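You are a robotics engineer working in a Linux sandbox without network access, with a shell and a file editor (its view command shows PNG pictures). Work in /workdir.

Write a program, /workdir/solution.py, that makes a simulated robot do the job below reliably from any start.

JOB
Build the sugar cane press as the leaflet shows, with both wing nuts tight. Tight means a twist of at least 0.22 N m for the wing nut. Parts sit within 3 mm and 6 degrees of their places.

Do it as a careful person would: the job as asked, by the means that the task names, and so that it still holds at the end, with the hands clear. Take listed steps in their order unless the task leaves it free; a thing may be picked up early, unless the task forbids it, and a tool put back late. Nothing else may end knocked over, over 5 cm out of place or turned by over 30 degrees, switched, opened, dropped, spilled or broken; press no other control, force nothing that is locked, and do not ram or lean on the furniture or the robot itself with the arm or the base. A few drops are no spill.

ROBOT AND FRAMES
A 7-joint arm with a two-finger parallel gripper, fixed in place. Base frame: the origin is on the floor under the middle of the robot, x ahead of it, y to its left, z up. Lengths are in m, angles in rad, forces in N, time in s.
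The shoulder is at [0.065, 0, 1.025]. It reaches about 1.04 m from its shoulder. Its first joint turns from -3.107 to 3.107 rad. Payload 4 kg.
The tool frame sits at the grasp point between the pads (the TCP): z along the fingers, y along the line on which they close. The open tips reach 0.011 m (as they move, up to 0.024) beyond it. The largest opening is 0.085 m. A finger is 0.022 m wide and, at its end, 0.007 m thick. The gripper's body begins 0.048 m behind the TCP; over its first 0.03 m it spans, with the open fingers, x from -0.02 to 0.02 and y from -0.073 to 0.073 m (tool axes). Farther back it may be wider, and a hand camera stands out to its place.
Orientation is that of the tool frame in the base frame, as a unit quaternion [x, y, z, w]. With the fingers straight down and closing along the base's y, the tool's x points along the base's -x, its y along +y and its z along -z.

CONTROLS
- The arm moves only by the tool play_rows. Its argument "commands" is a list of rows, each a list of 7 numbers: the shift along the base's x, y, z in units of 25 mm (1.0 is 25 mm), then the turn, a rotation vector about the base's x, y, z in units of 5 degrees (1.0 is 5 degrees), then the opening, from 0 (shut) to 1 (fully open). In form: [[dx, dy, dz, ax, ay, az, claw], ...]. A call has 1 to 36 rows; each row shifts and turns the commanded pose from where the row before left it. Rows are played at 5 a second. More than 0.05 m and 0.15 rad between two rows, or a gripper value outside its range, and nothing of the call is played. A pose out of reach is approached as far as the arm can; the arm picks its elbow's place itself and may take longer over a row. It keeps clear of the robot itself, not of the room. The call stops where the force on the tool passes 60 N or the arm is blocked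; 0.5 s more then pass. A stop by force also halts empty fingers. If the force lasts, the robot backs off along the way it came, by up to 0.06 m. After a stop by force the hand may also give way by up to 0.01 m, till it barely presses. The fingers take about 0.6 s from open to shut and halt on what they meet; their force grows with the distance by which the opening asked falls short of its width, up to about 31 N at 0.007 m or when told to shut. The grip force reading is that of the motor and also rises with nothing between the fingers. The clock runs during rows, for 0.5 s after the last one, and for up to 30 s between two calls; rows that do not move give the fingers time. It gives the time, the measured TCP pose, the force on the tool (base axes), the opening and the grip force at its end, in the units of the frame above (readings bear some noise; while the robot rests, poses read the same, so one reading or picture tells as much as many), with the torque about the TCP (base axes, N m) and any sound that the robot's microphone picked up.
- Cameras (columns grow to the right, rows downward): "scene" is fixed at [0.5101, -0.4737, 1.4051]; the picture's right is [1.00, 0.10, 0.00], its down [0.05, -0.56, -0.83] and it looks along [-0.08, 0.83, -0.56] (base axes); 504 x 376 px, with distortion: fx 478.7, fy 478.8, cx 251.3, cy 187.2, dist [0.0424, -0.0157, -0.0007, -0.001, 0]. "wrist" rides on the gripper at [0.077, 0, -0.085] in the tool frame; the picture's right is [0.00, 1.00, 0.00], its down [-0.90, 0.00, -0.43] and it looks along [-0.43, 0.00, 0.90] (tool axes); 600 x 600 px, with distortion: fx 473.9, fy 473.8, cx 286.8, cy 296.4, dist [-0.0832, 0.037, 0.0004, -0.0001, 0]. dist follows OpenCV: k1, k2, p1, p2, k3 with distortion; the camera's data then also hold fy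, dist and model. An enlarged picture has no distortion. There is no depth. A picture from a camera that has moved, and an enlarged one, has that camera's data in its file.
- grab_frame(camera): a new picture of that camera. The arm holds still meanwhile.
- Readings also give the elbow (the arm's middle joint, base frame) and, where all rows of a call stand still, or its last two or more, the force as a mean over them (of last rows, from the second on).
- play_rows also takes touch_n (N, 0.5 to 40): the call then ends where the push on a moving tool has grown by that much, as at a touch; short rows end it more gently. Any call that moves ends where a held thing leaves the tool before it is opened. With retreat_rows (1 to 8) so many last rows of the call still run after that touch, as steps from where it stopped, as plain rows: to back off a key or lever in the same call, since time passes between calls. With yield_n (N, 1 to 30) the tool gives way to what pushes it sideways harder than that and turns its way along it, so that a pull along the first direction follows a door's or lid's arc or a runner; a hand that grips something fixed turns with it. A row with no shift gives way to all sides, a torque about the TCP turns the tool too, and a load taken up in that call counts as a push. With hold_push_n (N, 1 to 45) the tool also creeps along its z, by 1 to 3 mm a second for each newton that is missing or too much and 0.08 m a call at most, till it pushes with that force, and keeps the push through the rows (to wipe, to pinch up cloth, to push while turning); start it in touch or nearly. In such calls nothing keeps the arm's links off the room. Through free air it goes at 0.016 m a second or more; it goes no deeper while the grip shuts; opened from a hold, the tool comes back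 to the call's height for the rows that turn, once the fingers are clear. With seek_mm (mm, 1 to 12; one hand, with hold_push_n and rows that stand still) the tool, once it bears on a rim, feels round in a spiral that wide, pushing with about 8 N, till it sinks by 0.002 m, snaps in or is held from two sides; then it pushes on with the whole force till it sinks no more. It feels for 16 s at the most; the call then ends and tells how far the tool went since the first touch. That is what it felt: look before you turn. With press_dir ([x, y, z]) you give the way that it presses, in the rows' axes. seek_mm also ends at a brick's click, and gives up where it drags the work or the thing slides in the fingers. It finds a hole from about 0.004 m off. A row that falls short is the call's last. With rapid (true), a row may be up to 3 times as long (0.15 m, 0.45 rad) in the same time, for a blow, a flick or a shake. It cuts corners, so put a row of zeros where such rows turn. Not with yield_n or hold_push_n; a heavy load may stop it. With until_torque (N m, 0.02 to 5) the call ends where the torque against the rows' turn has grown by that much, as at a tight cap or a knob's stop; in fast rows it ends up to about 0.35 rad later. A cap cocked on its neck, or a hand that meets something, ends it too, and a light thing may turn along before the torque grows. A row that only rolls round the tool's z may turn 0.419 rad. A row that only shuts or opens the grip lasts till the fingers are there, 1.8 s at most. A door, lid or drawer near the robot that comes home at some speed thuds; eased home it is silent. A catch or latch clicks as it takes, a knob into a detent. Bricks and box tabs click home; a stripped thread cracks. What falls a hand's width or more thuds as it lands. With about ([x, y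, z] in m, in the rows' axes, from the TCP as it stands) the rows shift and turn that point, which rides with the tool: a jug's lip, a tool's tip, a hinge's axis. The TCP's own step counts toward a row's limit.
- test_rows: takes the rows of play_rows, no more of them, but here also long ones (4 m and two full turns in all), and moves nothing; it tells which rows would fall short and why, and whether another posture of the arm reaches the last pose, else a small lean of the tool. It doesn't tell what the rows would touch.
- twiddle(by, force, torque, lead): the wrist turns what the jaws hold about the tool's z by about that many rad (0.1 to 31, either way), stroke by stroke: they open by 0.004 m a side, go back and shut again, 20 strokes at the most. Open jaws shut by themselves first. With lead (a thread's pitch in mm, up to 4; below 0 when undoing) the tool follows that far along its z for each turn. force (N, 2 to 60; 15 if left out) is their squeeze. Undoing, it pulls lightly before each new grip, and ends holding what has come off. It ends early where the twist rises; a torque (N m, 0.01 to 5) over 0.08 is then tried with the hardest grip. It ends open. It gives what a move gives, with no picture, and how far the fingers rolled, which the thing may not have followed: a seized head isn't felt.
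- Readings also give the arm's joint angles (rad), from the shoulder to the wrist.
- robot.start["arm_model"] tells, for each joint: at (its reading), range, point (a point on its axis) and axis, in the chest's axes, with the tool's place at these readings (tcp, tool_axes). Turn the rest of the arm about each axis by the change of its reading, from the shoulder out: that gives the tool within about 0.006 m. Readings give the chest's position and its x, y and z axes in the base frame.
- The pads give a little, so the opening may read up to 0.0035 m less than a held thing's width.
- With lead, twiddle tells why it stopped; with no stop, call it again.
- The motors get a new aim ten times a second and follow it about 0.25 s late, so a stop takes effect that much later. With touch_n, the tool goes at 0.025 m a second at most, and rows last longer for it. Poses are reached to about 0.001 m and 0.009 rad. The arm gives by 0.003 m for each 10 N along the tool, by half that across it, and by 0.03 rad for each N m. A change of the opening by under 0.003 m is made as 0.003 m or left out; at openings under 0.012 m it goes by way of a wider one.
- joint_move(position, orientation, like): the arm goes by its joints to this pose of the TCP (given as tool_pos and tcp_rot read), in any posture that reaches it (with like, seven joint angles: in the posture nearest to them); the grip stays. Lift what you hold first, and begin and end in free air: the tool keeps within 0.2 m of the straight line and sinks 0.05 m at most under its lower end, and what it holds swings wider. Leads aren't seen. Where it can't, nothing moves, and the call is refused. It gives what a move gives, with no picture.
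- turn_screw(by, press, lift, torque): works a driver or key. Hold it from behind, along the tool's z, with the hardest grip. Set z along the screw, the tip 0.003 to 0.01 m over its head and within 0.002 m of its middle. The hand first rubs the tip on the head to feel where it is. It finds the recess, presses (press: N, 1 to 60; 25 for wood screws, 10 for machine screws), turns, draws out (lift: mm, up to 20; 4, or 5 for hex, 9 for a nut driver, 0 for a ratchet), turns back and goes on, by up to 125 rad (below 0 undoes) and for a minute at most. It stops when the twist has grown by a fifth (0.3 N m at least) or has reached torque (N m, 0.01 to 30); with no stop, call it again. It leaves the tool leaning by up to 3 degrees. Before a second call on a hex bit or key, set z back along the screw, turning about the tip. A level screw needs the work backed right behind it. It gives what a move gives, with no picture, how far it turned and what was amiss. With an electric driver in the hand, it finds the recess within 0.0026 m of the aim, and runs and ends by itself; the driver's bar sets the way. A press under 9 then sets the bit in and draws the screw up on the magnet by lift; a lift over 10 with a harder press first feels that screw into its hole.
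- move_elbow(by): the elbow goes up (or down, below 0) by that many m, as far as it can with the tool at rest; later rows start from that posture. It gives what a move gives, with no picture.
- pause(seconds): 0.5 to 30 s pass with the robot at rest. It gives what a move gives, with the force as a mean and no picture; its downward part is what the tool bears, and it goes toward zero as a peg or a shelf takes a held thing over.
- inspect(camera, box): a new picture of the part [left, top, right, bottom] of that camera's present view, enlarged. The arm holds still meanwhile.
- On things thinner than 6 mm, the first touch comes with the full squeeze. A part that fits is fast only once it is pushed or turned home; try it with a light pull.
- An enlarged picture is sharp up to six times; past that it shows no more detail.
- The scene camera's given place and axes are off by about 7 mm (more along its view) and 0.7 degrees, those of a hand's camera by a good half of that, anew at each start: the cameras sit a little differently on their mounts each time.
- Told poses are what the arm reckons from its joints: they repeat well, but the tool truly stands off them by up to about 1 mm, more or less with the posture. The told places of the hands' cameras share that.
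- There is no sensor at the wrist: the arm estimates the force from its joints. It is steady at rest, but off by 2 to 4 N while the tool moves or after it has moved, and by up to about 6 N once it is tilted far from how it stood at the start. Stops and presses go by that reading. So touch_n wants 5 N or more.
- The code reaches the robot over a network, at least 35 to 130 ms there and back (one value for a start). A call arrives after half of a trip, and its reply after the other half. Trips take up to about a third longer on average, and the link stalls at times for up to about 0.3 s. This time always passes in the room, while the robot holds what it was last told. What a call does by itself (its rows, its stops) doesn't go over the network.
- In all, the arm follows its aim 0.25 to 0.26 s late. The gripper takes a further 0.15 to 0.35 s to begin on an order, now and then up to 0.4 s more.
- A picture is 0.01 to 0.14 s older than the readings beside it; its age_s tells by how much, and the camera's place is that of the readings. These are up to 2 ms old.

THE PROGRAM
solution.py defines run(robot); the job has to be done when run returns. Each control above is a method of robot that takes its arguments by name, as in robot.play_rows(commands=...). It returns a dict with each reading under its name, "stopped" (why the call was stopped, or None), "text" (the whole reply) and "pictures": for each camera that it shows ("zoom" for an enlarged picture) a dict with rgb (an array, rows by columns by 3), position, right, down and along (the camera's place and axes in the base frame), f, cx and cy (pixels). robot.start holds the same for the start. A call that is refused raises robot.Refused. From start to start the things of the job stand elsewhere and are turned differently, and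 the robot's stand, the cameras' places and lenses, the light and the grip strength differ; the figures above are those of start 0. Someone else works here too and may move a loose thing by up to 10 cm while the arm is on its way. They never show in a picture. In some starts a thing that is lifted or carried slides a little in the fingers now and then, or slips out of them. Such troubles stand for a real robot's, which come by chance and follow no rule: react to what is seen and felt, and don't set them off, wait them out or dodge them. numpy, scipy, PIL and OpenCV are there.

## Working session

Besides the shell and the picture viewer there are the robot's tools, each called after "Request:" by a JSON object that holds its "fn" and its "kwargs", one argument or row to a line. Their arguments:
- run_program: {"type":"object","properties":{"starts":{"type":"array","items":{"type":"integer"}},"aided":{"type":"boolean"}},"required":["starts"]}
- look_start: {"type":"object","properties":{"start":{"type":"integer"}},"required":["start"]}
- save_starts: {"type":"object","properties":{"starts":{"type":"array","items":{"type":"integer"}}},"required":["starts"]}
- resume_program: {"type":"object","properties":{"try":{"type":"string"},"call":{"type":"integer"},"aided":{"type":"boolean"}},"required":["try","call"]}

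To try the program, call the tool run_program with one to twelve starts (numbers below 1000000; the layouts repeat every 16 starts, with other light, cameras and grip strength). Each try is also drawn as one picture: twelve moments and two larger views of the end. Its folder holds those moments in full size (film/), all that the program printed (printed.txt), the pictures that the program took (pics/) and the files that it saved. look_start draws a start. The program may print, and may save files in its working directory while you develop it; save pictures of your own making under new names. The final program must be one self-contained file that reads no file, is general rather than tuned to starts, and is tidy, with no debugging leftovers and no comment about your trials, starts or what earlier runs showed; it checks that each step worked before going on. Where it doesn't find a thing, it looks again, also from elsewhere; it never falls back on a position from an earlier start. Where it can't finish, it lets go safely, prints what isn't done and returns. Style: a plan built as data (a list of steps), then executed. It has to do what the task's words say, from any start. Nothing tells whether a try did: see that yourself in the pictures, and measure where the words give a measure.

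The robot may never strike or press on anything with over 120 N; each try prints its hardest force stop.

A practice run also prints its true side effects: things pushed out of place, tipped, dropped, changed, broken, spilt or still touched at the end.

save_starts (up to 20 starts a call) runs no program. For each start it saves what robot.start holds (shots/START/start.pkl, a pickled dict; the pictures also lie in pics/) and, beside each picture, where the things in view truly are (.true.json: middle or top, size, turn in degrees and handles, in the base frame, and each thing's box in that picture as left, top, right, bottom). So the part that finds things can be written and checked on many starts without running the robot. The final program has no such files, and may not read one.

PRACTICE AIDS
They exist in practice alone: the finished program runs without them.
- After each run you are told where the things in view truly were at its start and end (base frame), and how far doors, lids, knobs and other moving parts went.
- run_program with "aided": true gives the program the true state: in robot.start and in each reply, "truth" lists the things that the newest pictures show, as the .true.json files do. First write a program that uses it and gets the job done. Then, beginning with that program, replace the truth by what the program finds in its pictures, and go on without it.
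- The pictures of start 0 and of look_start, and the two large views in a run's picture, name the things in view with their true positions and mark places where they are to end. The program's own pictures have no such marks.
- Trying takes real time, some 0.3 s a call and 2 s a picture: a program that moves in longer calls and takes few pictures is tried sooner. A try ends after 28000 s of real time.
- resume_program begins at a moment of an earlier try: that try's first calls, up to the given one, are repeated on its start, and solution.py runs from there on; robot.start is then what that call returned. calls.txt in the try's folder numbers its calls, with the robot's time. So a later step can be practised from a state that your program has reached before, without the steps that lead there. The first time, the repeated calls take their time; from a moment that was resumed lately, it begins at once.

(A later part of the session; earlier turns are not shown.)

View /workdir/pics/scenes0.png

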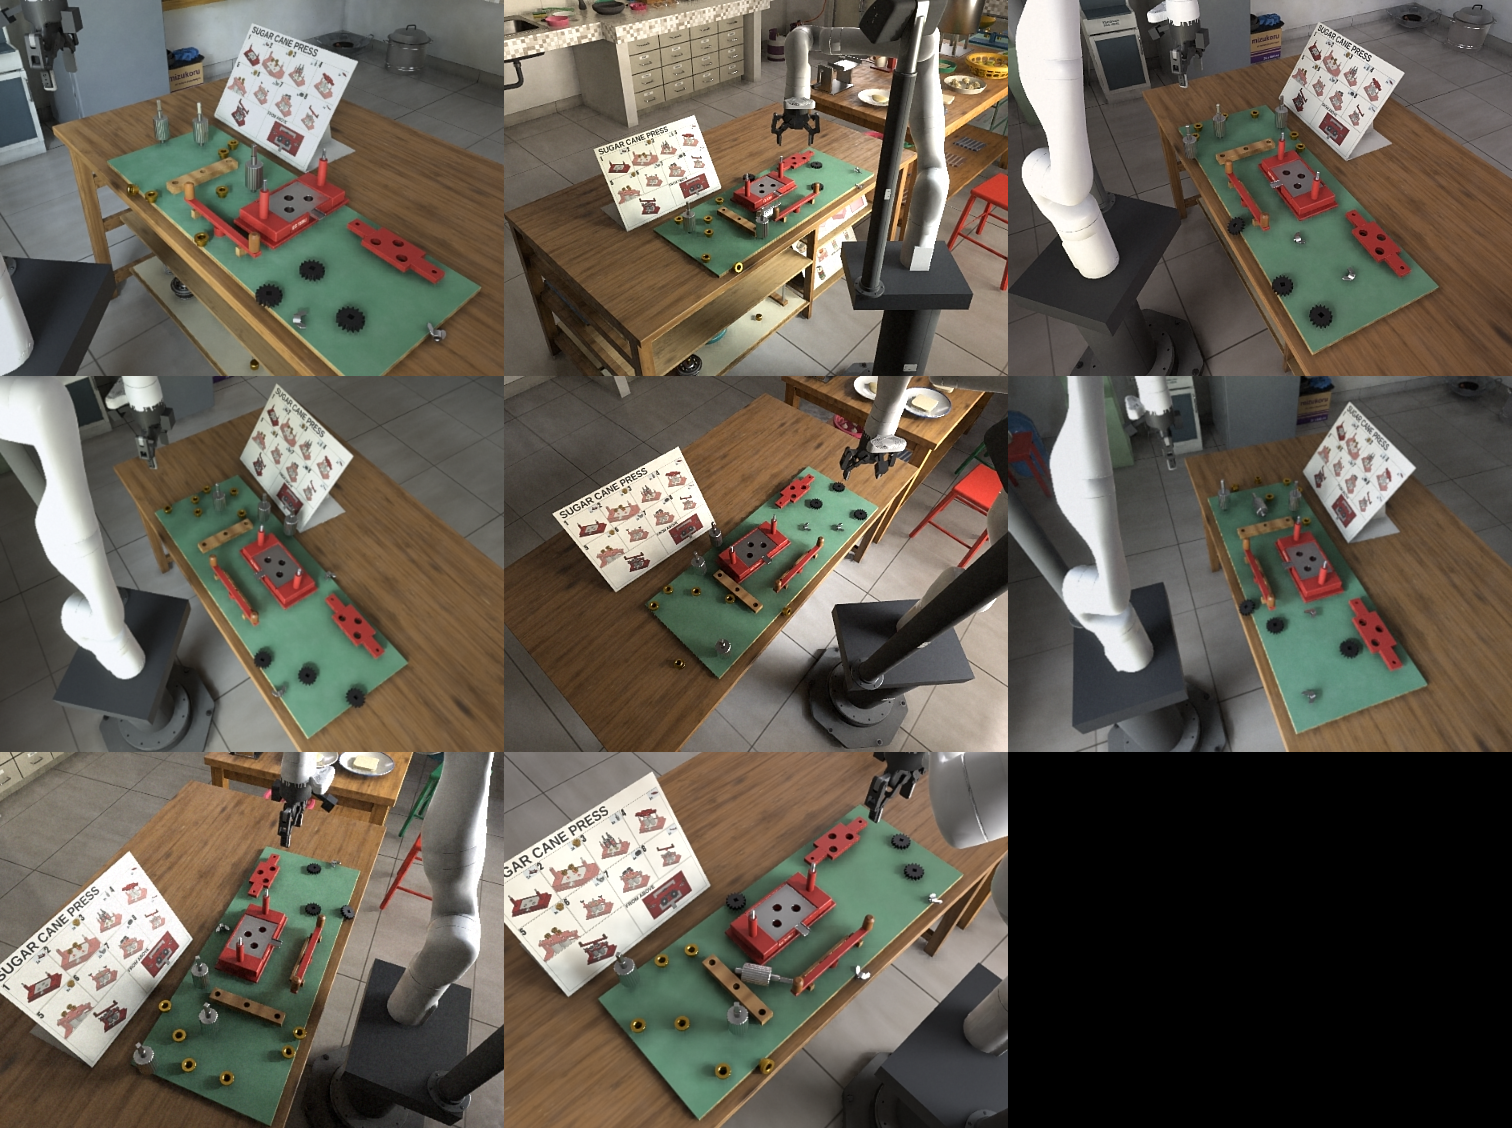

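View /workdir/pics/scenes1.png

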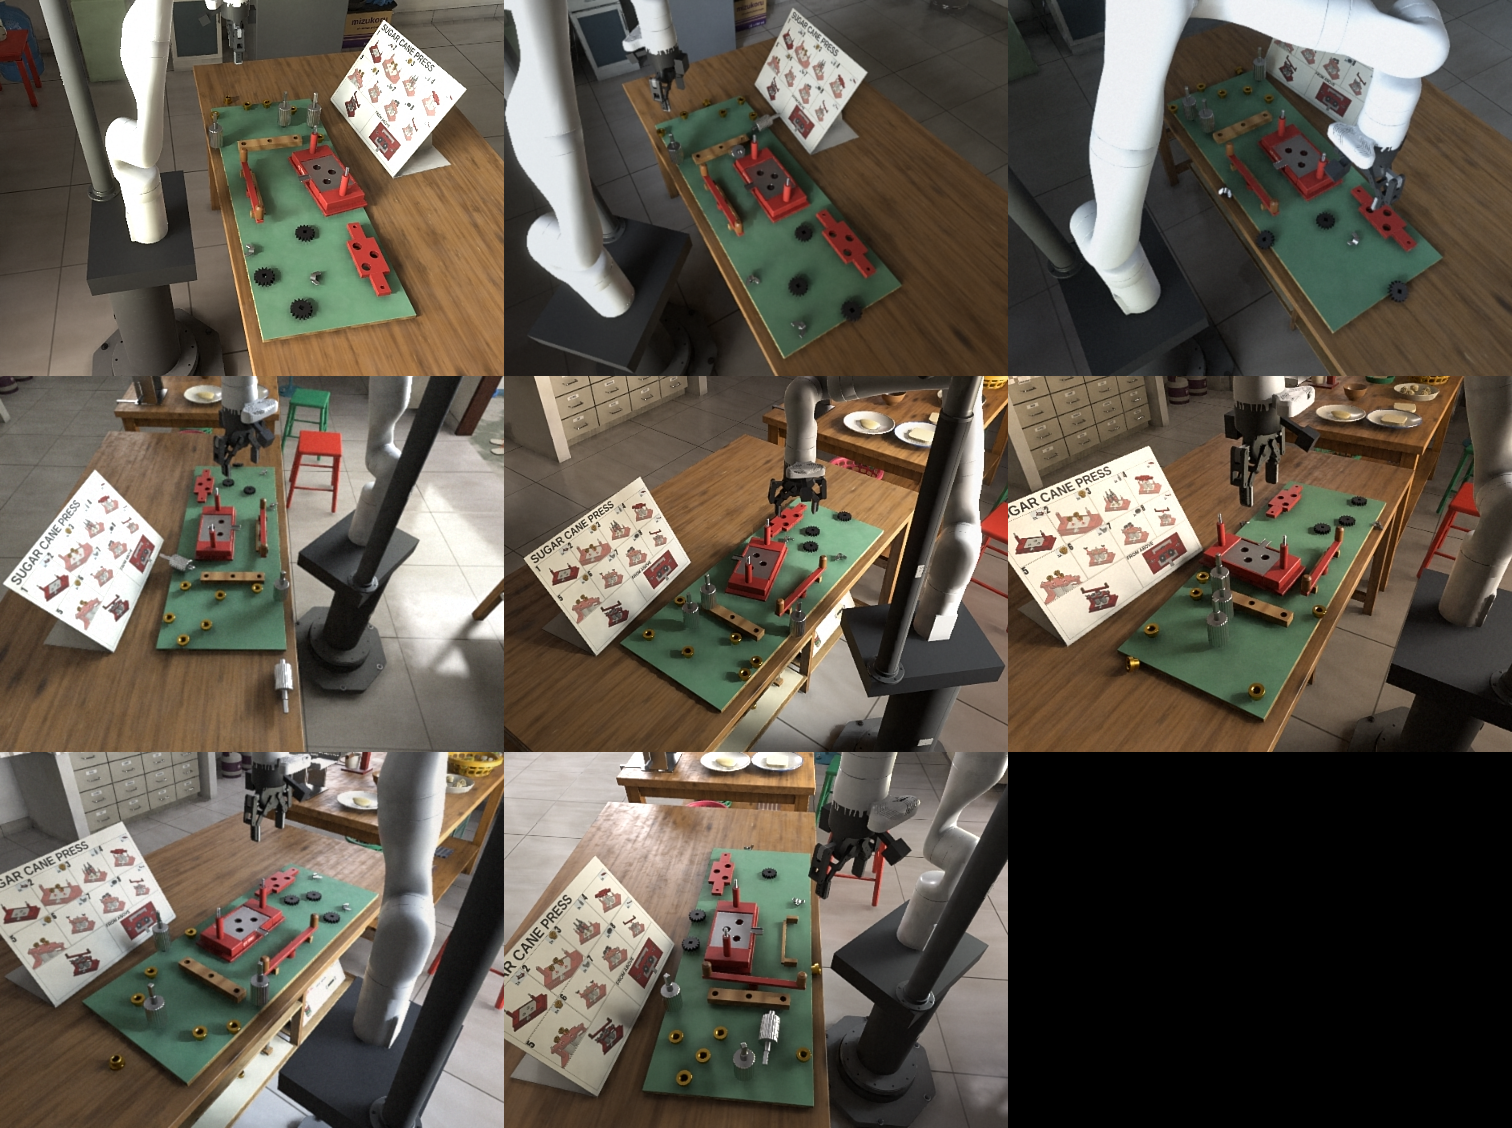

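```bash
cd /workdir; python3 -c "
import json
for i in range(16):
  print('---',i)
  t=json.load(open(f'shots/{i}/pics/000_scene.true.json'))['things']
  for x in sorted(t,key=lambda x:x['name']):
    print('  ',x['name'][:14].ljust(14),x['centre'],x['yaw'],x['tilt'],x['foot_top_z'], x['size'] if 'base' in x['name'] or 'nut' in x['name'] else '', {k:v for k,v in x.items() if k not in ('name','centre','yaw','tilt','foot_top_z','size','box')} or '')
"
```

```text
--- 0
   brass bush     [0.332, 0.282, 0.762] 78.0 0 [0.752, 0.771]  
   brass bush     [0.189, 0.421, 0.762] -93.0 0 [0.752, 0.772]  
   brass bush     [0.133, 0.46, 0.753] -37.0 68 [0.732, 0.773]  
   brass bush     [0.348, 0.458, 0.762] 68.0 0 [0.752, 0.771]  
   brass bush     [0.344, 0.689, 0.762] -135.0 0 [0.752, 0.771]  
   brass bush     [0.325, 0.638, 0.762] -142.0 0 [0.752, 0.771]  
   fluted roller  [0.42, 0.485, 0.816] -53.0 0 [0.752, 0.88]  
   fluted roller  [0.144, 0.701, 0.816] 113.0 0 [0.752, 0.88]  
   fluted roller  [0.254, 0.696, 0.816] -87.0 0 [0.752, 0.88]  
   iron gear      [0.622, 0.109, 0.758] -36.0 0 [0.752, 0.764]  
   iron gear      [0.479, 0.148, 0.758] -176.0 0 [0.752, 0.764]  
   iron gear      [0.557, 0.222, 0.758] 59.0 0 [0.752, 0.764]  
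   red press base [0.524, 0.402, 0.817] 48.0 0 [0.752, 0.883] [0.25, 0.144, 0.131] 
   red top plate  [0.718, 0.293, 0.766] -45.0 0 [0.76, 0.772]  
   turning bar    [0.364, 0.322, 0.787] -45.0 0 [0.752, 0.822]  
   wing nut       [0.535, 0.097, 0.76] 89.0 90 [0.752, 0.769] [0.038, 0.017, 0.022] 
--- 1
   brass bush     [0.38, 0.639, 0.762] 31.0 0 [0.752, 0.771]  
   brass bush     [0.025, 0.569, 0.753] 81.0 68 [0.732, 0.773]  
   brass bush     [0.054, 0.666, 0.762] -4.0 0 [0.752, 0.771]  
   brass bush     [0.185, 0.665, 0.762] 50.0 0 [0.752, 0.771]  
   brass bush     [0.26, 0.776, 0.762] -76.0 0 [0.752, 0.771]  
   brass bush     [0.262, 0.673, 0.762] 160.0 0 [0.752, 0.771]  
   fluted roller  [0.168, 0.486, 0.816] 37.0 0 [0.752, 0.88]  
   fluted roller  [0.301, 0.459, 0.773] -132.0 90 [0.749, 0.796]  
   fluted roller  [0.203, 0.732, 0.816] 173.0 0 [0.752, 0.88]  
   iron gear      [0.484, 0.261, 0.758] -67.0 0 [0.752, 0.764]  
   iron gear      [0.559, 0.529, 0.758] -22.0 0 [0.752, 0.764]  
   iron gear      [0.657, 0.244, 0.758] 56.0 0 [0.752, 0.764]  
   red press base [0.435, 0.463, 0.817] -45.0 0 [0.752, 0.883] [0.25, 0.144, 0.131] 
   red top plate  [0.682, 0.329, 0.766] -45.0 0 [0.76, 0.772]  
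   turning bar    [0.329, 0.357, 0.787] -45.0 0 [0.752, 0.822]  
   wing nut       [0.605, 0.082, 0.76] -92.0 90 [0.746, 0.774] [0.038, 0.017, 0.022] 
--- 2
   brass bush     [0.085, 0.506, 0.762] -18.0 0 [0.752, 0.771]  
   brass bush     [0.072, 0.562, 0.762] 129.0 0 [0.752, 0.771]  
   brass bush     [0.133, 0.647, 0.762] 134.0 0 [0.752, 0.771]  
   brass bush     [0.428, 0.559, 0.762] 63.0 0 [0.752, 0.771]  
   brass bush     [0.393, 0.615, 0.762] 96.0 0 [0.752, 0.771]  
   brass bush     [0.23, 0.697, 0.762] -92.0 0 [0.752, 0.771]  
   fluted roller  [0.159, 0.545, 0.816] 13.0 0 [0.752, 0.88]  
   fluted roller  [0.109, 0.427, 0.804] 97.0 0 [0.74, 0.868]  
   fluted roller  [0.336, 0.655, 0.816] 25.0 0 [0.752, 0.88]  
   iron gear      [0.34, 0.195, 0.757] 35.0 30 [0.738, 0.776]  
   iron gear      [0.501, 0.06, 0.758] -151.0 0 [0.752, 0.764]  
   iron gear      [0.597, 0.013, 0.758] -32.0 0 [0.752, 0.764]  
   red press base [0.445, 0.387, 0.817] -46.0 0 [0.752, 0.883] [0.25, 0.144, 0.131] 
   red top plate  [0.691, 0.248, 0.766] -46.0 0 [0.76, 0.772]  
   turning bar    [0.338, 0.282, 0.787] -46.0 0 [0.752, 0.822]  
   wing nut       [0.506, 0.201, 0.76] 131.0 90 [0.752, 0.769] [0.038, 0.017, 0.022] 
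--- 3
   brass bush     [-0.002, 0.525, 0.762] -54.0 0 [0.752, 0.771]  
   brass bush     [0.077, 0.588, 0.762] -28.0 0 [0.752, 0.771]  
   brass bush     [0.104, 0.644, 0.762] 134.0 0 [0.752, 0.771]  
   brass bush     [0.103, 0.534, 0.762] 117.0 0 [0.752, 0.771]  
   brass bush     [0.25, 0.559, 0.762] -49.0 0 [0.752, 0.771]  
   brass bush     [0.201, 0.655, 0.762] -148.0 0 [0.752, 0.771]  
   fluted roller  [0.171, 0.569, 0.816] -12.0 0 [0.752, 0.88]  
   fluted roller  [0.422, 0.515, 0.816] 125.0 0 [0.752, 0.88]  
   fluted roller  [0.327, 0.556, 0.816] -155.0 0 [0.752, 0.88]  
   iron gear      [0.664, 0.025, 0.758] -129.0 0 [0.752, 0.764]  
   iron gear      [0.416, 0.072, 0.758] 167.0 0 [0.752, 0.764]  
   iron gear      [0.538, 0.054, 0.758] 68.0 0 [0.752, 0.764]  
   red press base [0.4, 0.357, 0.817] -45.0 0 [0.752, 0.883] [0.25, 0.144, 0.131] 
   red top plate  [0.647, 0.223, 0.766] -45.0 0 [0.76, 0.772]  
   turning bar    [0.293, 0.251, 0.787] -45.0 0 [0.752, 0.822]  
   wing nut       [0.567, 0.374, 0.76] 37.0 90 [0.752, 0.769] [0.038, 0.017, 0.022] 
--- 4
   brass bush     [0.146, 0.378, 0.753] 148.0 72 [0.732, 0.775]  
   brass bush     [0.189, 0.792, 0.762] -38.0 0 [0.752, 0.771]  
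   brass bush     [0.194, 0.554, 0.762] -40.0 0 [0.752, 0.771]  
   brass bush     [0.008, 0.707, 0.75] 19.0 180 [0.74, 0.76]  
   brass bush     [0.229, 0.661, 0.762] -113.0 0 [0.752, 0.771]  
   brass bush     [0.242, 0.752, 0.762] -32.0 0 [0.752, 0.771]  
   fluted roller  [0.024, 0.575, 0.816] -100.0 0 [0.752, 0.88]  
   fluted roller  [0.417, 0.594, 0.816] 138.0 0 [0.752, 0.88]  
   fluted roller  [0.304, 0.649, 0.816] 135.0 0 [0.752, 0.88]  
   iron gear      [0.579, 0.209, 0.758] -86.0 0 [0.752, 0.764]  
   iron gear      [0.513, 0.052, 0.758] -121.0 0 [0.752, 0.764]  
   iron gear      [0.659, 0.105, 0.758] -119.0 0 [0.752, 0.764]  
   red press base [0.367, 0.46, 0.817] -52.0 0 [0.752, 0.883] [0.25, 0.144, 0.131] 
   red top plate  [0.646, 0.282, 0.766] -46.0 0 [0.76, 0.772]  
   turning bar    [0.293, 0.32, 0.787] -46.0 0 [0.752, 0.822]  
   wing nut       [0.457, 0.142, 0.76] 4.0 90 [0.752, 0.769] [0.038, 0.017, 0.022] 
--- 5
   brass bush     [0.494, 0.573, 0.753] -171.0 68 [0.732, 0.773]  
   brass bush     [0.594, 0.598, 0.75] -16.0 180 [0.74, 0.76]  
   brass bush     [0.689, 0.528, 0.762] -116.0 0 [0.752, 0.771]  
   brass bush     [0.594, 0.462, 0.762] 71.0 0 [0.752, 0.771]  
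   brass bush     [0.709, 0.464, 0.762] -64.0 0 [0.752, 0.771]  
   brass bush     [0.669, 0.298, 0.762] 124.0 0 [0.752, 0.771]  
   fluted roller  [0.426, 0.464, 0.816] 54.0 0 [0.752, 0.88]  
   fluted roller  [0.54, 0.43, 0.773] 1.0 90 [0.745, 0.8]  
   fluted roller  [0.655, 0.376, 0.816] -109.0 0 [0.752, 0.88]  
   iron gear      [0.373, 0.036, 0.755] 17.0 25 [0.737, 0.773]  
   iron gear      [0.427, -0.046, 0.758] -97.0 0 [0.752, 0.764]  
   iron gear      [0.583, -0.171, 0.758] 169.0 0 [0.752, 0.764]  
   red press base [0.585, 0.12, 0.817] -90.0 0 [0.752, 0.883] [0.25, 0.144, 0.131] 
   red top plate  [0.665, -0.15, 0.766] -90.0 0 [0.76, 0.772]  
   turning bar    [0.435, 0.12, 0.787] -90.0 0 [0.752, 0.822]  
   wing nut       [0.437, -0.249, 0.76] -80.0 90 [0.746, 0.774] [0.038, 0.017, 0.022] 
--- 6
   brass bush     [0.285, 0.183, 0.762] -143.0 0 [0.752, 0.771]  
   brass bush     [0.294, 0.237, 0.762] 82.0 0 [0.752, 0.771]  
   brass bush     [0.398, 0.346, 0.762] 57.0 0 [0.752, 0.771]  
   brass bush     [0.488, 0.353, 0.762] -4.0 0 [0.752, 0.771]  
   brass bush     [0.542, 0.3, 0.762] 156.0 0 [0.752, 0.771]  
   brass bush     [0.613, 0.246, 0.762] -46.0 0 [0.752, 0.771]  
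   fluted roller  [0.485, 0.255, 0.816] 171.0 0 [0.752, 0.88]  
   fluted roller  [0.567, 0.389, 0.816] -23.0 0 [0.752, 0.88]  
   fluted roller  [0.562, 0.151, 0.816] 128.0 0 [0.752, 0.88]  
   iron gear      [0.377, -0.225, 0.758] -142.0 0 [0.752, 0.764]  
   iron gear      [0.277, -0.257, 0.756] -135.0 26 [0.735, 0.776]  
   iron gear      [0.43, -0.406, 0.758] -104.0 0 [0.752, 0.764]  
   red press base [0.486, -0.034, 0.817] -89.0 0 [0.752, 0.883] [0.25, 0.144, 0.131] 
   red top plate  [0.568, -0.303, 0.766] -89.0 0 [0.76, 0.772]  
   turning bar    [0.336, -0.036, 0.787] -89.0 0 [0.752, 0.822]  
   wing nut       [0.597, -0.045, 0.76] -144.0 90 [0.752, 0.769] [0.038, 0.017, 0.022] 
--- 7
   brass bush     [0.553, 0.524, 0.762] 120.0 0 [0.752, 0.771]  
   brass bush     [0.364, 0.459, 0.762] -37.0 0 [0.752, 0.771]  
   brass bush     [0.495, 0.456, 0.762] -122.0 0 [0.752, 0.771]  
   brass bush     [0.32, 0.387, 0.753] -105.0 67 [0.73, 0.776]  
   brass bush     [0.617, 0.332, 0.762] -50.0 0 [0.752, 0.771]  
   brass bush     [0.641, 0.397, 0.762] 64.0 0 [0.752, 0.771]  
   fluted roller  [0.412, 0.376, 0.816] 139.0 0 [0.752, 0.88]  
   fluted roller  [0.458, 0.26, 0.773] -55.0 90 [0.743, 0.802]  
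   fluted roller  [0.65, 0.474, 0.816] 30.0 0 [0.752, 0.88]  
   iron gear      [0.655, 0.165, 0.758] 167.0 0 [0.752, 0.764]  
   iron gear      [0.503, -0.277, 0.758] -156.0 0 [0.752, 0.764]  
   iron gear      [0.418, -0.221, 0.758] 119.0 0 [0.752, 0.764]  
   red press base [0.535, 0.12, 0.817] -90.0 0 [0.752, 0.883] [0.25, 0.144, 0.131] 
   red top plate  [0.615, -0.15, 0.766] -90.0 0 [0.76, 0.772]  
   turning bar    [0.385, 0.12, 0.787] -90.0 0 [0.752, 0.822]  
   wing nut       [0.322, 0.089, 0.75] 23.0 80 [0.732, 0.768] [0.038, 0.017, 0.022] 
--- 8
   brass bush     [0.343, 0.544, 0.75] -105.0 180 [0.74, 0.76]  
   brass bush     [0.285, 0.438, 0.762] -24.0 0 [0.752, 0.771]  
   brass bush     [0.397, 0.475, 0.762] -139.0 0 [0.752, 0.771]  
   brass bush     [0.463, 0.476, 0.762] 17.0 0 [0.752, 0.771]  
   brass bush     [0.582, 0.265, 0.762] -38.0 0 [0.752, 0.771]  
   brass bush     [0.537, 0.424, 0.762] 0.0 0 [0.752, 0.771]  
   fluted roller  [0.271, 0.299, 0.804] 0.0 0 [0.74, 0.868]  
   fluted roller  [0.493, 0.357, 0.816] -77.0 0 [0.752, 0.88]  
   fluted roller  [0.581, 0.337, 0.816] 138.0 0 [0.752, 0.88]  
   iron gear      [0.376, -0.306, 0.758] 136.0 0 [0.752, 0.764]  
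   iron gear      [0.441, -0.095, 0.758] -9.0 0 [0.752, 0.764]  
   iron gear      [0.314, -0.208, 0.758] -90.0 0 [0.752, 0.764]  
   red press base [0.539, 0.082, 0.817] -81.0 0 [0.752, 0.883] [0.25, 0.144, 0.131] 
   red top plate  [0.565, -0.2, 0.766] -90.0 0 [0.76, 0.772]  
   turning bar    [0.335, 0.07, 0.787] -90.0 0 [0.752, 0.822]  
   wing nut       [0.294, -0.127, 0.76] -106.0 90 [0.752, 0.769] [0.038, 0.017, 0.022] 
--- 9
   brass bush     [-0.073, 0.547, 0.762] 110.0 0 [0.752, 0.771]  
   brass bush     [-0.033, 0.65, 0.762] 92.0 0 [0.752, 0.771]  
   brass bush     [0.137, 0.781, 0.762] -108.0 0 [0.752, 0.771]  
   brass bush     [0.014, 0.747, 0.753] -76.0 68 [0.732, 0.773]  
   brass bush     [0.203, 0.711, 0.762] -101.0 0 [0.752, 0.771]  
   brass bush     [0.096, 0.696, 0.762] -45.0 0 [0.752, 0.771]  
   fluted roller  [0.215, 0.5, 0.8] -143.0 46 [0.74, 0.86]  
   fluted roller  [0.034, 0.443, 0.816] -164.0 0 [0.752, 0.88]  
   fluted roller  [0.257, 0.686, 0.773] -35.0 90 [0.749, 0.796]  
   iron gear      [0.484, 0.142, 0.758] 138.0 0 [0.752, 0.764]  
   iron gear      [0.468, 0.293, 0.758] 43.0 0 [0.752, 0.764]  
   iron gear      [0.616, 0.118, 0.758] 48.0 0 [0.752, 0.764]  
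   red press base [0.329, 0.428, 0.817] -45.0 0 [0.752, 0.883] [0.25, 0.144, 0.131] 
   red top plate  [0.576, 0.293, 0.766] -45.0 0 [0.76, 0.772]  
   turning bar    [0.223, 0.322, 0.787] -45.0 0 [0.752, 0.822]  
   wing nut       [0.508, 0.048, 0.76] -37.0 90 [0.746, 0.774] [0.038, 0.017, 0.022] 
--- 10
   brass bush     [0.382, 0.501, 0.762] -80.0 0 [0.752, 0.771]  
   brass bush     [0.662, 0.567, 0.753] 51.0 68 [0.732, 0.773]  
   brass bush     [0.548, 0.482, 0.762] 101.0 0 [0.752, 0.771]  
   brass bush     [0.504, 0.546, 0.762] 173.0 0 [0.752, 0.771]  
   brass bush     [0.627, 0.453, 0.762] -177.0 0 [0.752, 0.771]  
   brass bush     [0.664, 0.382, 0.762] -16.0 0 [0.752, 0.771]  
   fluted roller  [0.415, 0.439, 0.816] 60.0 0 [0.752, 0.88]  
   fluted roller  [0.433, 0.366, 0.816] -52.0 0 [0.752, 0.88]  
   fluted roller  [0.694, 0.487, 0.816] -117.0 0 [0.752, 0.88]  
   iron gear      [0.538, -0.079, 0.758] 48.0 0 [0.752, 0.764]  
   iron gear      [0.376, -0.043, 0.757] 77.0 30 [0.737, 0.777]  
   iron gear      [0.563, -0.317, 0.755] -43.0 25 [0.735, 0.775]  
   red press base [0.585, 0.12, 0.817] -90.0 0 [0.752, 0.883] [0.25, 0.144, 0.131] 
   red top plate  [0.665, -0.15, 0.766] -90.0 0 [0.76, 0.772]  
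   turning bar    [0.435, 0.12, 0.787] -90.0 0 [0.752, 0.822]  
   wing nut       [0.563, -0.161, 0.76] -152.0 90 [0.752, 0.769] [0.038, 0.017, 0.022] 
--- 11
   brass bush     [0.149, 0.696, 0.762] -171.0 0 [0.752, 0.771]  
   brass bush     [0.191, 0.534, 0.762] 78.0 0 [0.752, 0.771]  
   brass bush     [0.136, 0.439, 0.762] 120.0 0 [0.752, 0.771]  
   brass bush     [0.143, 0.625, 0.762] 118.0 0 [0.752, 0.771]  
   brass bush     [0.29, 0.586, 0.762] 51.0 0 [0.752, 0.771]  
   brass bush     [0.23, 0.684, 0.762] 77.0 0 [0.752, 0.771]  
   fluted roller  [0.068, 0.413, 0.816] -107.0 0 [0.752, 0.88]  
   fluted roller  [-0.111, 0.592, 0.761] 46.0 90 [0.737, 0.784]  
   fluted roller  [0.382, 0.55, 0.773] -71.0 90 [0.743, 0.802]  
   iron gear      [0.606, 0.14, 0.758] -158.0 0 [0.752, 0.764]  
   iron gear      [0.51, 0.113, 0.758] -24.0 0 [0.752, 0.764]  
   iron gear      [0.681, 0.02, 0.754] 72.0 23 [0.736, 0.773]  
   red press base [0.4, 0.361, 0.817] -44.0 0 [0.752, 0.883] [0.25, 0.144, 0.131] 
   red top plate  [0.649, 0.23, 0.766] -44.0 0 [0.76, 0.772]  
   turning bar    [0.295, 0.254, 0.787] -44.0 0 [0.752, 0.822]  
   wing nut       [0.56, -0.017, 0.76] 96.0 90 [0.746, 0.774] [0.038, 0.017, 0.022] 
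--- 12
   brass bush     [0.052, 0.653, 0.762] 177.0 0 [0.752, 0.771]  
   brass bush     [-0.039, 0.521, 0.762] -46.0 0 [0.752, 0.771]  
   brass bush     [0.077, 0.53, 0.762] 54.0 0 [0.752, 0.771]  
   brass bush     [-0.006, 0.488, 0.762] 127.0 0 [0.752, 0.771]  
   brass bush     [0.124, 0.75, 0.762] -98.0 0 [0.752, 0.771]  
   brass bush     [0.236, 0.665, 0.762] -164.0 0 [0.752, 0.771]  
   fluted roller  [0.085, 0.366, 0.804] 7.0 0 [0.74, 0.868]  
   fluted roller  [0.144, 0.638, 0.816] -72.0 0 [0.752, 0.88]  
   fluted roller  [0.205, 0.587, 0.818] -45.0 0 [0.754, 0.882]  
   iron gear      [0.43, 0.245, 0.758] 153.0 0 [0.752, 0.764]  
   iron gear      [0.509, 0.219, 0.758] -45.0 0 [0.752, 0.764]  
   iron gear      [0.576, 0.09, 0.758] -107.0 0 [0.752, 0.764]  
   red press base [0.35, 0.437, 0.817] 154.0 0 [0.752, 0.883] [0.25, 0.144, 0.131] 
   red top plate  [0.576, 0.293, 0.766] -45.0 0 [0.76, 0.772]  
   turning bar    [0.223, 0.322, 0.787] -45.0 0 [0.752, 0.822]  
   wing nut       [0.474, 0.31, 0.76] -71.0 90 [0.752, 0.769] [0.038, 0.017, 0.022] 
--- 13
   brass bush     [0.632, 0.19, 0.762] 61.0 0 [0.752, 0.771]  
   brass bush     [0.337, 0.169, 0.762] -108.0 0 [0.752, 0.771]  
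   brass bush     [0.615, 0.463, 0.753] 161.0 67 [0.73, 0.776]  
   brass bush     [0.363, 0.415, 0.762] -74.0 0 [0.752, 0.771]  
   brass bush     [0.63, 0.384, 0.762] 31.0 0 [0.752, 0.771]  
   brass bush     [0.612, 0.247, 0.762] 7.0 0 [0.752, 0.771]  
   fluted roller  [0.489, 0.343, 0.816] 70.0 0 [0.752, 0.88]  
   fluted roller  [0.515, 0.281, 0.816] 92.0 0 [0.752, 0.88]  
   fluted roller  [0.56, 0.22, 0.818] -90.0 0 [0.754, 0.882]  
   iron gear      [0.454, -0.16, 0.758] -169.0 0 [0.752, 0.764]  
   iron gear      [0.407, -0.365, 0.758] -58.0 0 [0.752, 0.764]  
   iron gear      [0.404, -0.234, 0.758] -25.0 0 [0.752, 0.764]  
   red press base [0.553, 0.074, 0.817] -4.0 0 [0.752, 0.883] [0.25, 0.144, 0.131] 
   red top plate  [0.615, -0.25, 0.766] -90.0 0 [0.76, 0.772]  
   turning bar    [0.385, 0.02, 0.787] -90.0 0 [0.752, 0.822]  
   wing nut       [0.678, -0.095, 0.75] -39.0 80 [0.732, 0.768] [0.038, 0.017, 0.022] 
--- 14
   brass bush     [0.335, 0.257, 0.762] 176.0 0 [0.752, 0.771]  
   brass bush     [0.592, 0.025, 0.762] 108.0 0 [0.752, 0.771]  
   brass bush     [0.426, 0.4, 0.75] -137.0 180 [0.74, 0.76]  
   brass bush     [0.29, 0.201, 0.762] 125.0 0 [0.752, 0.771]  
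   brass bush     [0.556, 0.197, 0.762] 99.0 0 [0.752, 0.771]  
   brass bush     [0.51, 0.275, 0.762] -90.0 0 [0.752, 0.771]  
   fluted roller  [0.293, 0.108, 0.816] -160.0 0 [0.752, 0.88]  
   fluted roller  [0.423, 0.292, 0.816] -168.0 0 [0.752, 0.88]  
   fluted roller  [0.606, 0.112, 0.816] 136.0 0 [0.752, 0.88]  
   iron gear      [0.474, -0.297, 0.758] -90.0 0 [0.752, 0.764]  
   iron gear      [0.432, -0.36, 0.758] 87.0 0 [0.752, 0.764]  
   iron gear      [0.329, -0.291, 0.758] 7.0 0 [0.752, 0.764]  
   red press base [0.485, -0.08, 0.817] -90.0 0 [0.752, 0.883] [0.25, 0.144, 0.131] 
   red top plate  [0.565, -0.35, 0.766] -90.0 0 [0.76, 0.772]  
   turning bar    [0.335, -0.08, 0.787] -90.0 0 [0.752, 0.822]  
   wing nut       [0.32, -0.364, 0.76] -50.0 90 [0.752, 0.769] [0.038, 0.017, 0.022] 
--- 15
   brass bush     [0.153, 0.602, 0.762] -134.0 0 [0.752, 0.771]  
   brass bush     [0.002, 0.499, 0.762] -8.0 0 [0.752, 0.771]  
   brass bush     [0.15, 0.301, 0.753] 11.0 68 [0.732, 0.773]  
   brass bush     [0.12, 0.716, 0.762] -168.0 0 [0.752, 0.771]  
   brass bush     [0.208, 0.68, 0.762] 11.0 0 [0.752, 0.771]  
   brass bush     [0.134, 0.66, 0.762] -45.0 0 [0.752, 0.771]  
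   fluted roller  [0.077, 0.529, 0.773] 42.0 90 [0.749, 0.796]  
   fluted roller  [0.052, 0.617, 0.816] -19.0 0 [0.752, 0.88]  
   fluted roller  [0.279, 0.64, 0.816] 103.0 0 [0.752, 0.88]  
   iron gear      [0.424, 0.499, 0.758] -50.0 0 [0.752, 0.764]  
   iron gear      [0.504, 0.423, 0.758] -60.0 0 [0.752, 0.764]  
   iron gear      [0.521, 0.13, 0.758] -101.0 0 [0.752, 0.764]  
   red press base [0.366, 0.39, 0.817] -45.0 0 [0.752, 0.883] [0.25, 0.144, 0.131] 
   red top plate  [0.612, 0.254, 0.766] -45.0 0 [0.76, 0.772]  
   turning bar    [0.211, 0.458, 0.787] 42.0 0 [0.752, 0.822]  
   wing nut       [0.682, 0.082, 0.751] -103.0 0 [0.74, 0.762] [0.038, 0.017, 0.022] 
```

```bash
cd /workdir; cat > solution.py <<'E'
import numpy as np
def run(robot):
    print(robot.start.get('truth'))
    robot.inspect(camera='scene', box=[210,15,370,175])
    robot.inspect(camera='scene', box=[215,20,295,100])
    robot.inspect(camera='scene', box=[280,35,360,115])
    robot.inspect(camera='scene', box=[210,75,290,155])
    robot.inspect(camera='scene', box=[260,90,340,170])
    robot.inspect(camera='scene', box=[230,140,360,260])
    robot.inspect(camera='scene', box=[160,150,270,260])
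    robot.inspect(camera='scene', box=[340,200,460,300])
E
```

```text
(no output)
```

Request:
{"fn": "run_program", "kwargs": {
  "starts": [0],
  "aided": true
}}

```text
start 0: the program ran to its end; ended at 1 s after 8 calls; force stops 0; side effects: none; picture: runs/002_start0/film.png
truly, at the start (base frame, m): red press base middle [0.524, 0.402, 0.817], turned 48.0 degrees; brass bush middle [0.332, 0.282, 0.762], turned 78.0 degrees; brass bush middle [0.189, 0.421, 0.762], turned -93.0 degrees; fluted roller middle [0.42, 0.485, 0.816], turned -53.0 degrees; iron gear middle [0.622, 0.109, 0.758], turned -36.0 degrees; brass bush middle [0.133, 0.46, 0.753], turned -37.0 degrees; brass bush middle [0.348, 0.458, 0.762], turned 68.0 degrees; fluted roller middle [0.144, 0.701, 0.816], turned 113.0 degrees; iron gear middle [0.479, 0.148, 0.758], turned -176.0 degrees; brass bush middle [0.344, 0.689, 0.762], turned -135.0 degrees; brass bush middle [0.325, 0.638, 0.762], turned -142.0 degrees; fluted roller middle [0.254, 0.696, 0.816], turned -87.0 degrees; iron gear middle [0.557, 0.222, 0.758], turned 59.0 degrees; red top plate middle [0.718, 0.293, 0.766], turned -45.0 degrees; turning bar middle [0.364, 0.322, 0.787], turned -45.0 degrees; wing nut middle [0.535, 0.097, 0.76], turned 89.0 degrees
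truly, at the end (base frame, m): red press base middle [0.524, 0.402, 0.817], turned 48.0 degrees; brass bush middle [0.332, 0.282, 0.762], turned 78.0 degrees; brass bush middle [0.189, 0.421, 0.762], turned -93.0 degrees; fluted roller middle [0.42, 0.485, 0.816], turned -53.0 degrees; iron gear middle [0.622, 0.109, 0.758], turned -36.0 degrees; brass bush middle [0.133, 0.46, 0.753], turned -37.0 degrees; brass bush middle [0.348, 0.458, 0.762], turned 68.0 degrees; fluted roller middle [0.144, 0.701, 0.816], turned 113.0 degrees; iron gear middle [0.479, 0.148, 0.758], turned -176.0 degrees; brass bush middle [0.344, 0.689, 0.762], turned -135.0 degrees; brass bush middle [0.325, 0.638, 0.762], turned -142.0 degrees; fluted roller middle [0.254, 0.696, 0.816], turned -87.0 degrees; iron gear middle [0.557, 0.222, 0.758], turned 59.0 degrees; red top plate middle [0.718, 0.293, 0.766], turned -45.0 degrees; turning bar middle [0.364, 0.322, 0.787], turned -45.0 degrees; wing nut middle [0.535, 0.097, 0.76], turned 89.0 degrees
[{'name': 'red press base', 'centre': [0.524, 0.402, 0.817], 'size': [0.25, 0.144, 0.131], 'yaw': 48.0, 'tilt': 0, 'foot_top_z': [0.752, 0.883]}, {'name': 'brass bush', 'centre': [0.332, 0.282, 0.762], 'size': [0.03, 0.03, 0.02], 'yaw': 78.0, 'tilt': 0, 'foot_top_z': [0.752, 0.771]}, {'name': 'brass bush', 'centre': [0.189, 0.421, 0.762], 'size': [0.03, 0.03, 0.02], 'yaw': -93.0, 'tilt': 0, 'foot_top_z': [0.752, 0.772]}, {'name': 'fluted roller', 'centre': [0.42, 0.485, 0.816], 'size': [0.042, 0.042, 0.128], 'yaw': -53.0, 'tilt': 0, 'foot_top_z': [0.752, 0.88]}, {'name': 'iron gear', 'centre': [0.622, 0.109, 0.758], 'size': [0.049, 0.049, 0.012], 'yaw': -36.0, 'tilt': 0, 'foot_top_z': [0.752, 0.764]}, {'name': 'brass bush', 'centre': [0.133,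 0.46, 0.753], 'size': [0.03, 0.03, 0.02], 'yaw': -37.0, 'tilt': 68, 'foot_top_z': [0.732, 0.773]}, {'name': 'brass bush', 'centre': [0.348, 0.458, 0.762], 'size': [0.03, 0.03, 0.02], 'yaw': 68.0, 'tilt': 0, 'foot_top_z': [0.752, 0.771]}, {'name': 'fluted roller', 'centre': [0.144, 0.701, 0.816], 'size': [0.042, 0.042, 0.128], 'yaw': 113.0, 'tilt': 0, 'foot_top_z': [0.752, 0.88]}, {'name': 'iron gear', 'centre': [0.479, 0.148, 0.758], 'size': [0.049, 0.049, 0.012], 'yaw': -176.0, 'tilt': 0, 'foot_top_z': [0.752, 0.764]}, {'name': 'brass bush', 'centre': [0.344, 0.689, 0.762], 'size': [0.03, 0.03, 0.02], 'yaw': -135.0, 'tilt': 0, 'foot_top_z': [0.752, 0.771]}, {'name': 'brass bush', 'centre': [0.325, 0.638, 0.762], 'size': [0.03, 0.03, 0.02], 'yaw': -142.0, 'tilt': 0, 'foot_top_z': [0.752, 0.771]}, {'name': 'fluted roller', 'centre': [0.254, 0.696, 0.816], 'size': [0.042, 0.042, 0.128], 'yaw': -87.0, 'tilt': 0, 'foot_top_z': [0.752, 0.88]}, {'name': 'iron gear', 'centre': [0.557, 0.222, 0.758], 'size': [0.049, 0.049, 0.012], 'yaw': 59.0, 'tilt': 0, 'foot_top_z': [0.752, 0.764]}, {'name': 'red top plate', 'centre': [0.718, 0.293, 0.766], 'size': [0.212, 0.068, 0.012], 'yaw': -45.0, 'tilt': 0, 'foot_top_z': [0.76, 0.772]}, {'name': 'turning bar', 'centre': [0.364, 0.322, 0.787], 'size': [0.25, 0.026, 0.07], 'yaw': -45.0, 'tilt': 0, 'foot_top_z': [0.752, 0.822]}, {'name': 'wing nut', 'centre': [0.535, 0.097, 0.76], 'size': [0.038, 0.017, 0.022], 'yaw': 89.0, 'tilt': 90, 'foot_top_z': [0.752, 0.769]}]
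```

```bash
cd /workdir; ls -R runs | head -60; cat runs/002_start0/calls.txt
```

```text
runs:
002_start0

runs/002_start0:
calls.txt
film
film.png
pics
printed.txt
solution.py

runs/002_start0/film:
00_0s.png
01_0s.png
02_0s.png
03_0s.png
04_0s.png
05_0s.png
06_1s.png
07_1s.png
08_1s.png
09_1s.png
10_1s.png
11_1s.png

runs/002_start0/pics:
000_scene.json
000_scene.png
000_wrist.json
000_wrist.png
001_zoom.json
001_zoom.png
002_zoom.json
002_zoom.png
003_zoom.json
003_zoom.png
004_zoom.json
004_zoom.png
005_zoom.json
005_zoom.png
006_zoom.json
006_zoom.png
007_zoom.json
007_zoom.png
008_zoom.json
008_zoom.png
1 0.1 s inspect
2 0.2 s inspect
3 0.2 s inspect
4 0.3 s inspect
5 0.4 s inspect
6 0.5 s inspect
7 0.6 s inspect
8 0.7 s inspect
```

View /workdir/runs/002_start0/film.png

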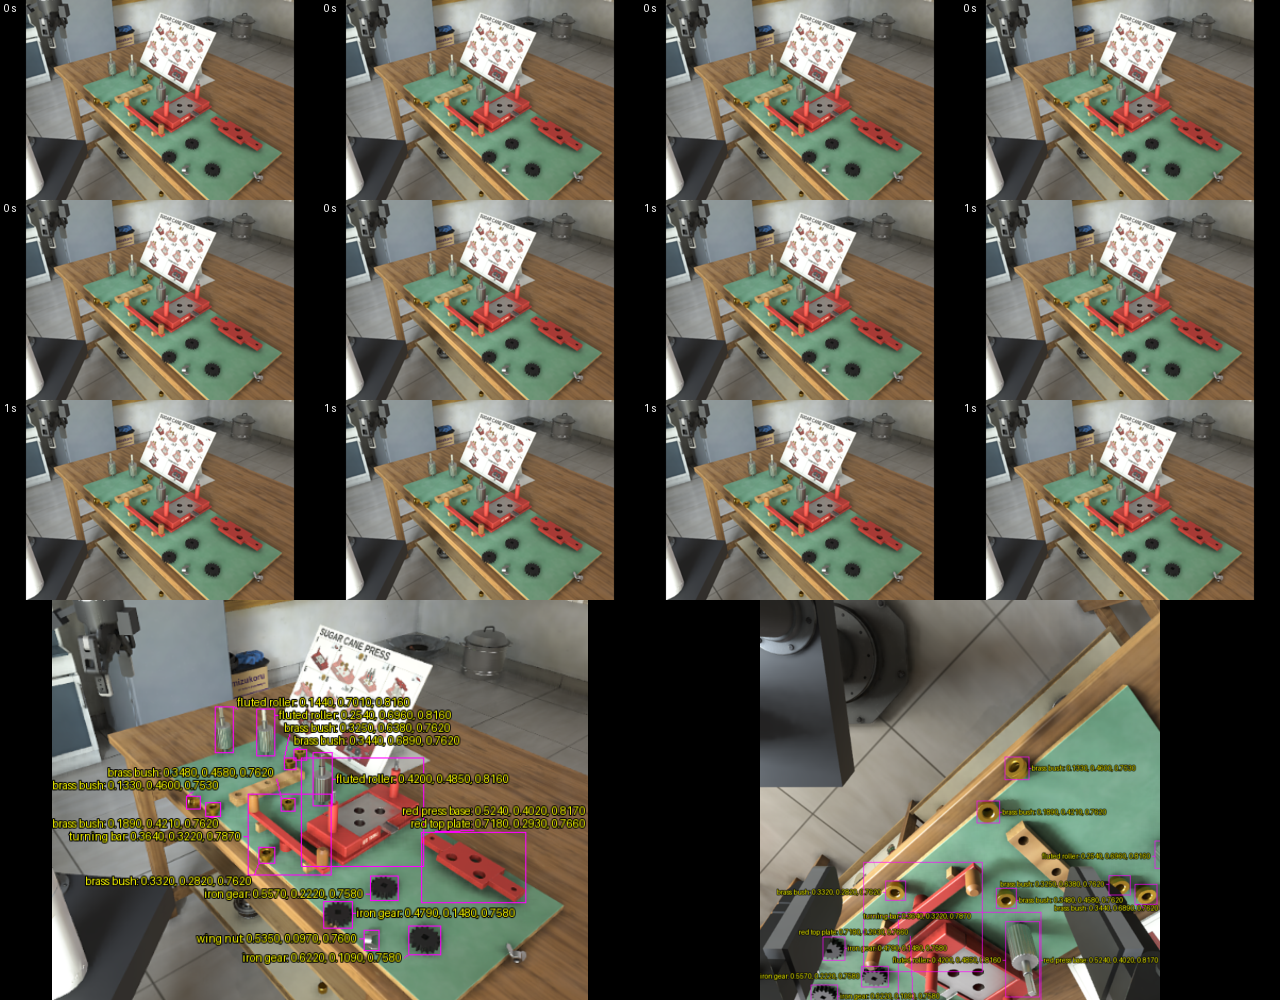

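View /workdir/runs/002_start0/pics/001_zoom.png

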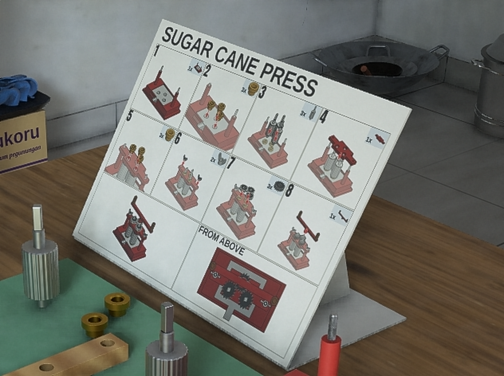

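View /workdir/runs/002_start0/pics/006_zoom.png

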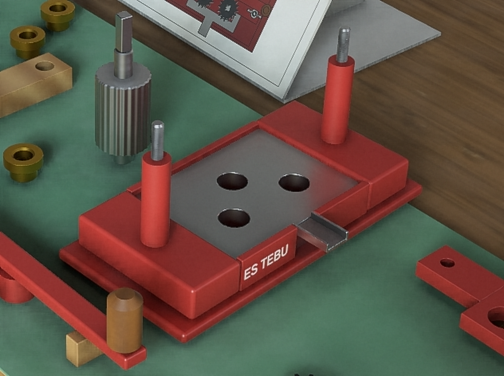

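```bash
cd /workdir; cat runs/002_start0/pics/00[1268]_zoom.json; python3 -c "
from PIL import Image
for i in range(1,9): print(Image.open(f'runs/002_start0/pics/00{i}_zoom.png').size)"
```

```text
{"position": [0.5101, -0.4737, 1.4051], "right": [0.9952, 0.0978, 0.0], "down": [0.0546, -0.5559, -0.8295], "along": [-0.0811, 0.8255, -0.5585], "f": 1133.2, "cx": 160.5, "cy": 405.0, "age_s": 0.06}{"position": [0.5101, -0.4737, 1.4051], "right": [0.9952, 0.0978, 0.0], "down": [0.0546, -0.5559, -0.8295], "along": [-0.0811, 0.8255, -0.5585], "f": 2274.4, "cx": 234.3, "cy": 789.6, "age_s": 0.084}{"position": [0.5101, -0.4737, 1.4051], "right": [0.9952, 0.0978, 0.0], "down": [0.0546, -0.5559, -0.8295], "along": [-0.0811, 0.8255, -0.5585], "f": 1503.1, "cx": 115.0, "cy": 147.8, "age_s": 0.101}{"position": [0.5101, -0.4737, 1.4051], "right": [0.9952, 0.0978, 0.0], "down": [0.0546, -0.5559, -0.8295], "along": [-0.0811, 0.8255, -0.5585], "f": 1807.9, "cx": -306.8, "cy": -48.3, "age_s": 0.072}(504, 376)
(504, 376)
(504, 376)
(504, 376)
(504, 376)
(504, 376)
(504, 376)
(504, 376)
```

```bash
cd /workdir; mkdir -p dev; cat > dev/lib0.py <<'E'
import numpy as np, cv2, time
from scipy.spatial.transform import Rotation as Rot
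CAM_T=np.array([0.077,0,-0.085])
def down(yaw):
    return Rot.from_euler('z',yaw).as_matrix()@np.diag([-1.,1,-1])
class Arm:
    def __init__(s,robot):
        s.r=robot; s.last=robot.start; s.claw=1.0
    @property
    def p(s): return np.array(s.last['tool_pos'])
    @property
    def R(s): return Rot.from_quat(s.last['tcp_rot']).as_matrix()
    def rows(s,rows,**k):
        s.last=s.r.play_rows(commands=[[float(x) for x in r] for r in rows],**k); return s.last
    def go(s,p=None,R=None,claw=None,v=0.04,w=0.13,**k):
        p=s.p if p is None else np.array(p,float); R=s.R if R is None else R
        if claw is not None: s.claw=claw
        d=p-s.p; rv=Rot.from_matrix(R@s.R.T).as_rotvec()
        n=int(max(1,np.ceil(np.linalg.norm(d)/v),np.ceil(np.linalg.norm(rv)/w)))
        row=list(d/n/0.025)+list(rv/n/np.radians(5))+[s.claw]
        while n>0:
            m=min(n,36); s.rows([row]*m,**k); n-=m
            if s.last['stopped']: print('STOP',s.last['stopped']); break
        return s.last
    def look_at(s,target,dist,yaw,pitch):
        # camera looks at target, its view leaning by pitch from the vertical toward yaw
        R=Rot.from_euler('z',yaw).as_matrix()@Rot.from_euler('y',-(pitch-np.radians(25.4))).as_matrix()@np.diag([-1.,1,-1])
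        al=R@np.array([-0.43,0,0.903])
        c=np.array(target)-dist*al
        return c-R@CAM_T,R
def proj(pic,P):
    P=np.atleast_2d(P)-pic['position']
    x=P@pic['right']/(P@pic['along']); y=P@pic['down']/(P@pic['along'])
    if 'dist' in pic and pic['dist'] is not None:
        k1,k2,p1,p2,k3=pic['dist']; r2=x*x+y*y; g=1+k1*r2+k2*r2**2+k3*r2**3
        x,y=x*g+2*p1*x*y+p2*(r2+2*x*x), y*g+p1*(r2+2*y*y)+2*p2*x*y
    return np.stack([pic['f']*x+pic['cx'],pic.get('fy',pic['f'])*y+pic['cy']],1)
E
cat dev/lib0.py > solution.py; cat >> solution.py <<'E'
def run(robot):
    a=Arm(robot)
    sc=robot.start['pictures']['scene']
    # leaflet middle
    tgt=np.array([0.56,0.66,0.86])
    p,R=a.look_at(tgt,0.42,np.radians(45),np.radians(45))
    print(p)
    print(a.go(p,R)['text'])
    r=robot.grab_frame(camera='wrist'); print(r['text'], r.keys())
    for x in range(0,600,200):
        for y in range(50,500,150):
            r=robot.inspect(camera='wrist',box=[x,y,x+200,y+200])
    print(r['text'],r.keys(),r['pictures']['zoom'].keys())
E
```

```text
(no output)
```

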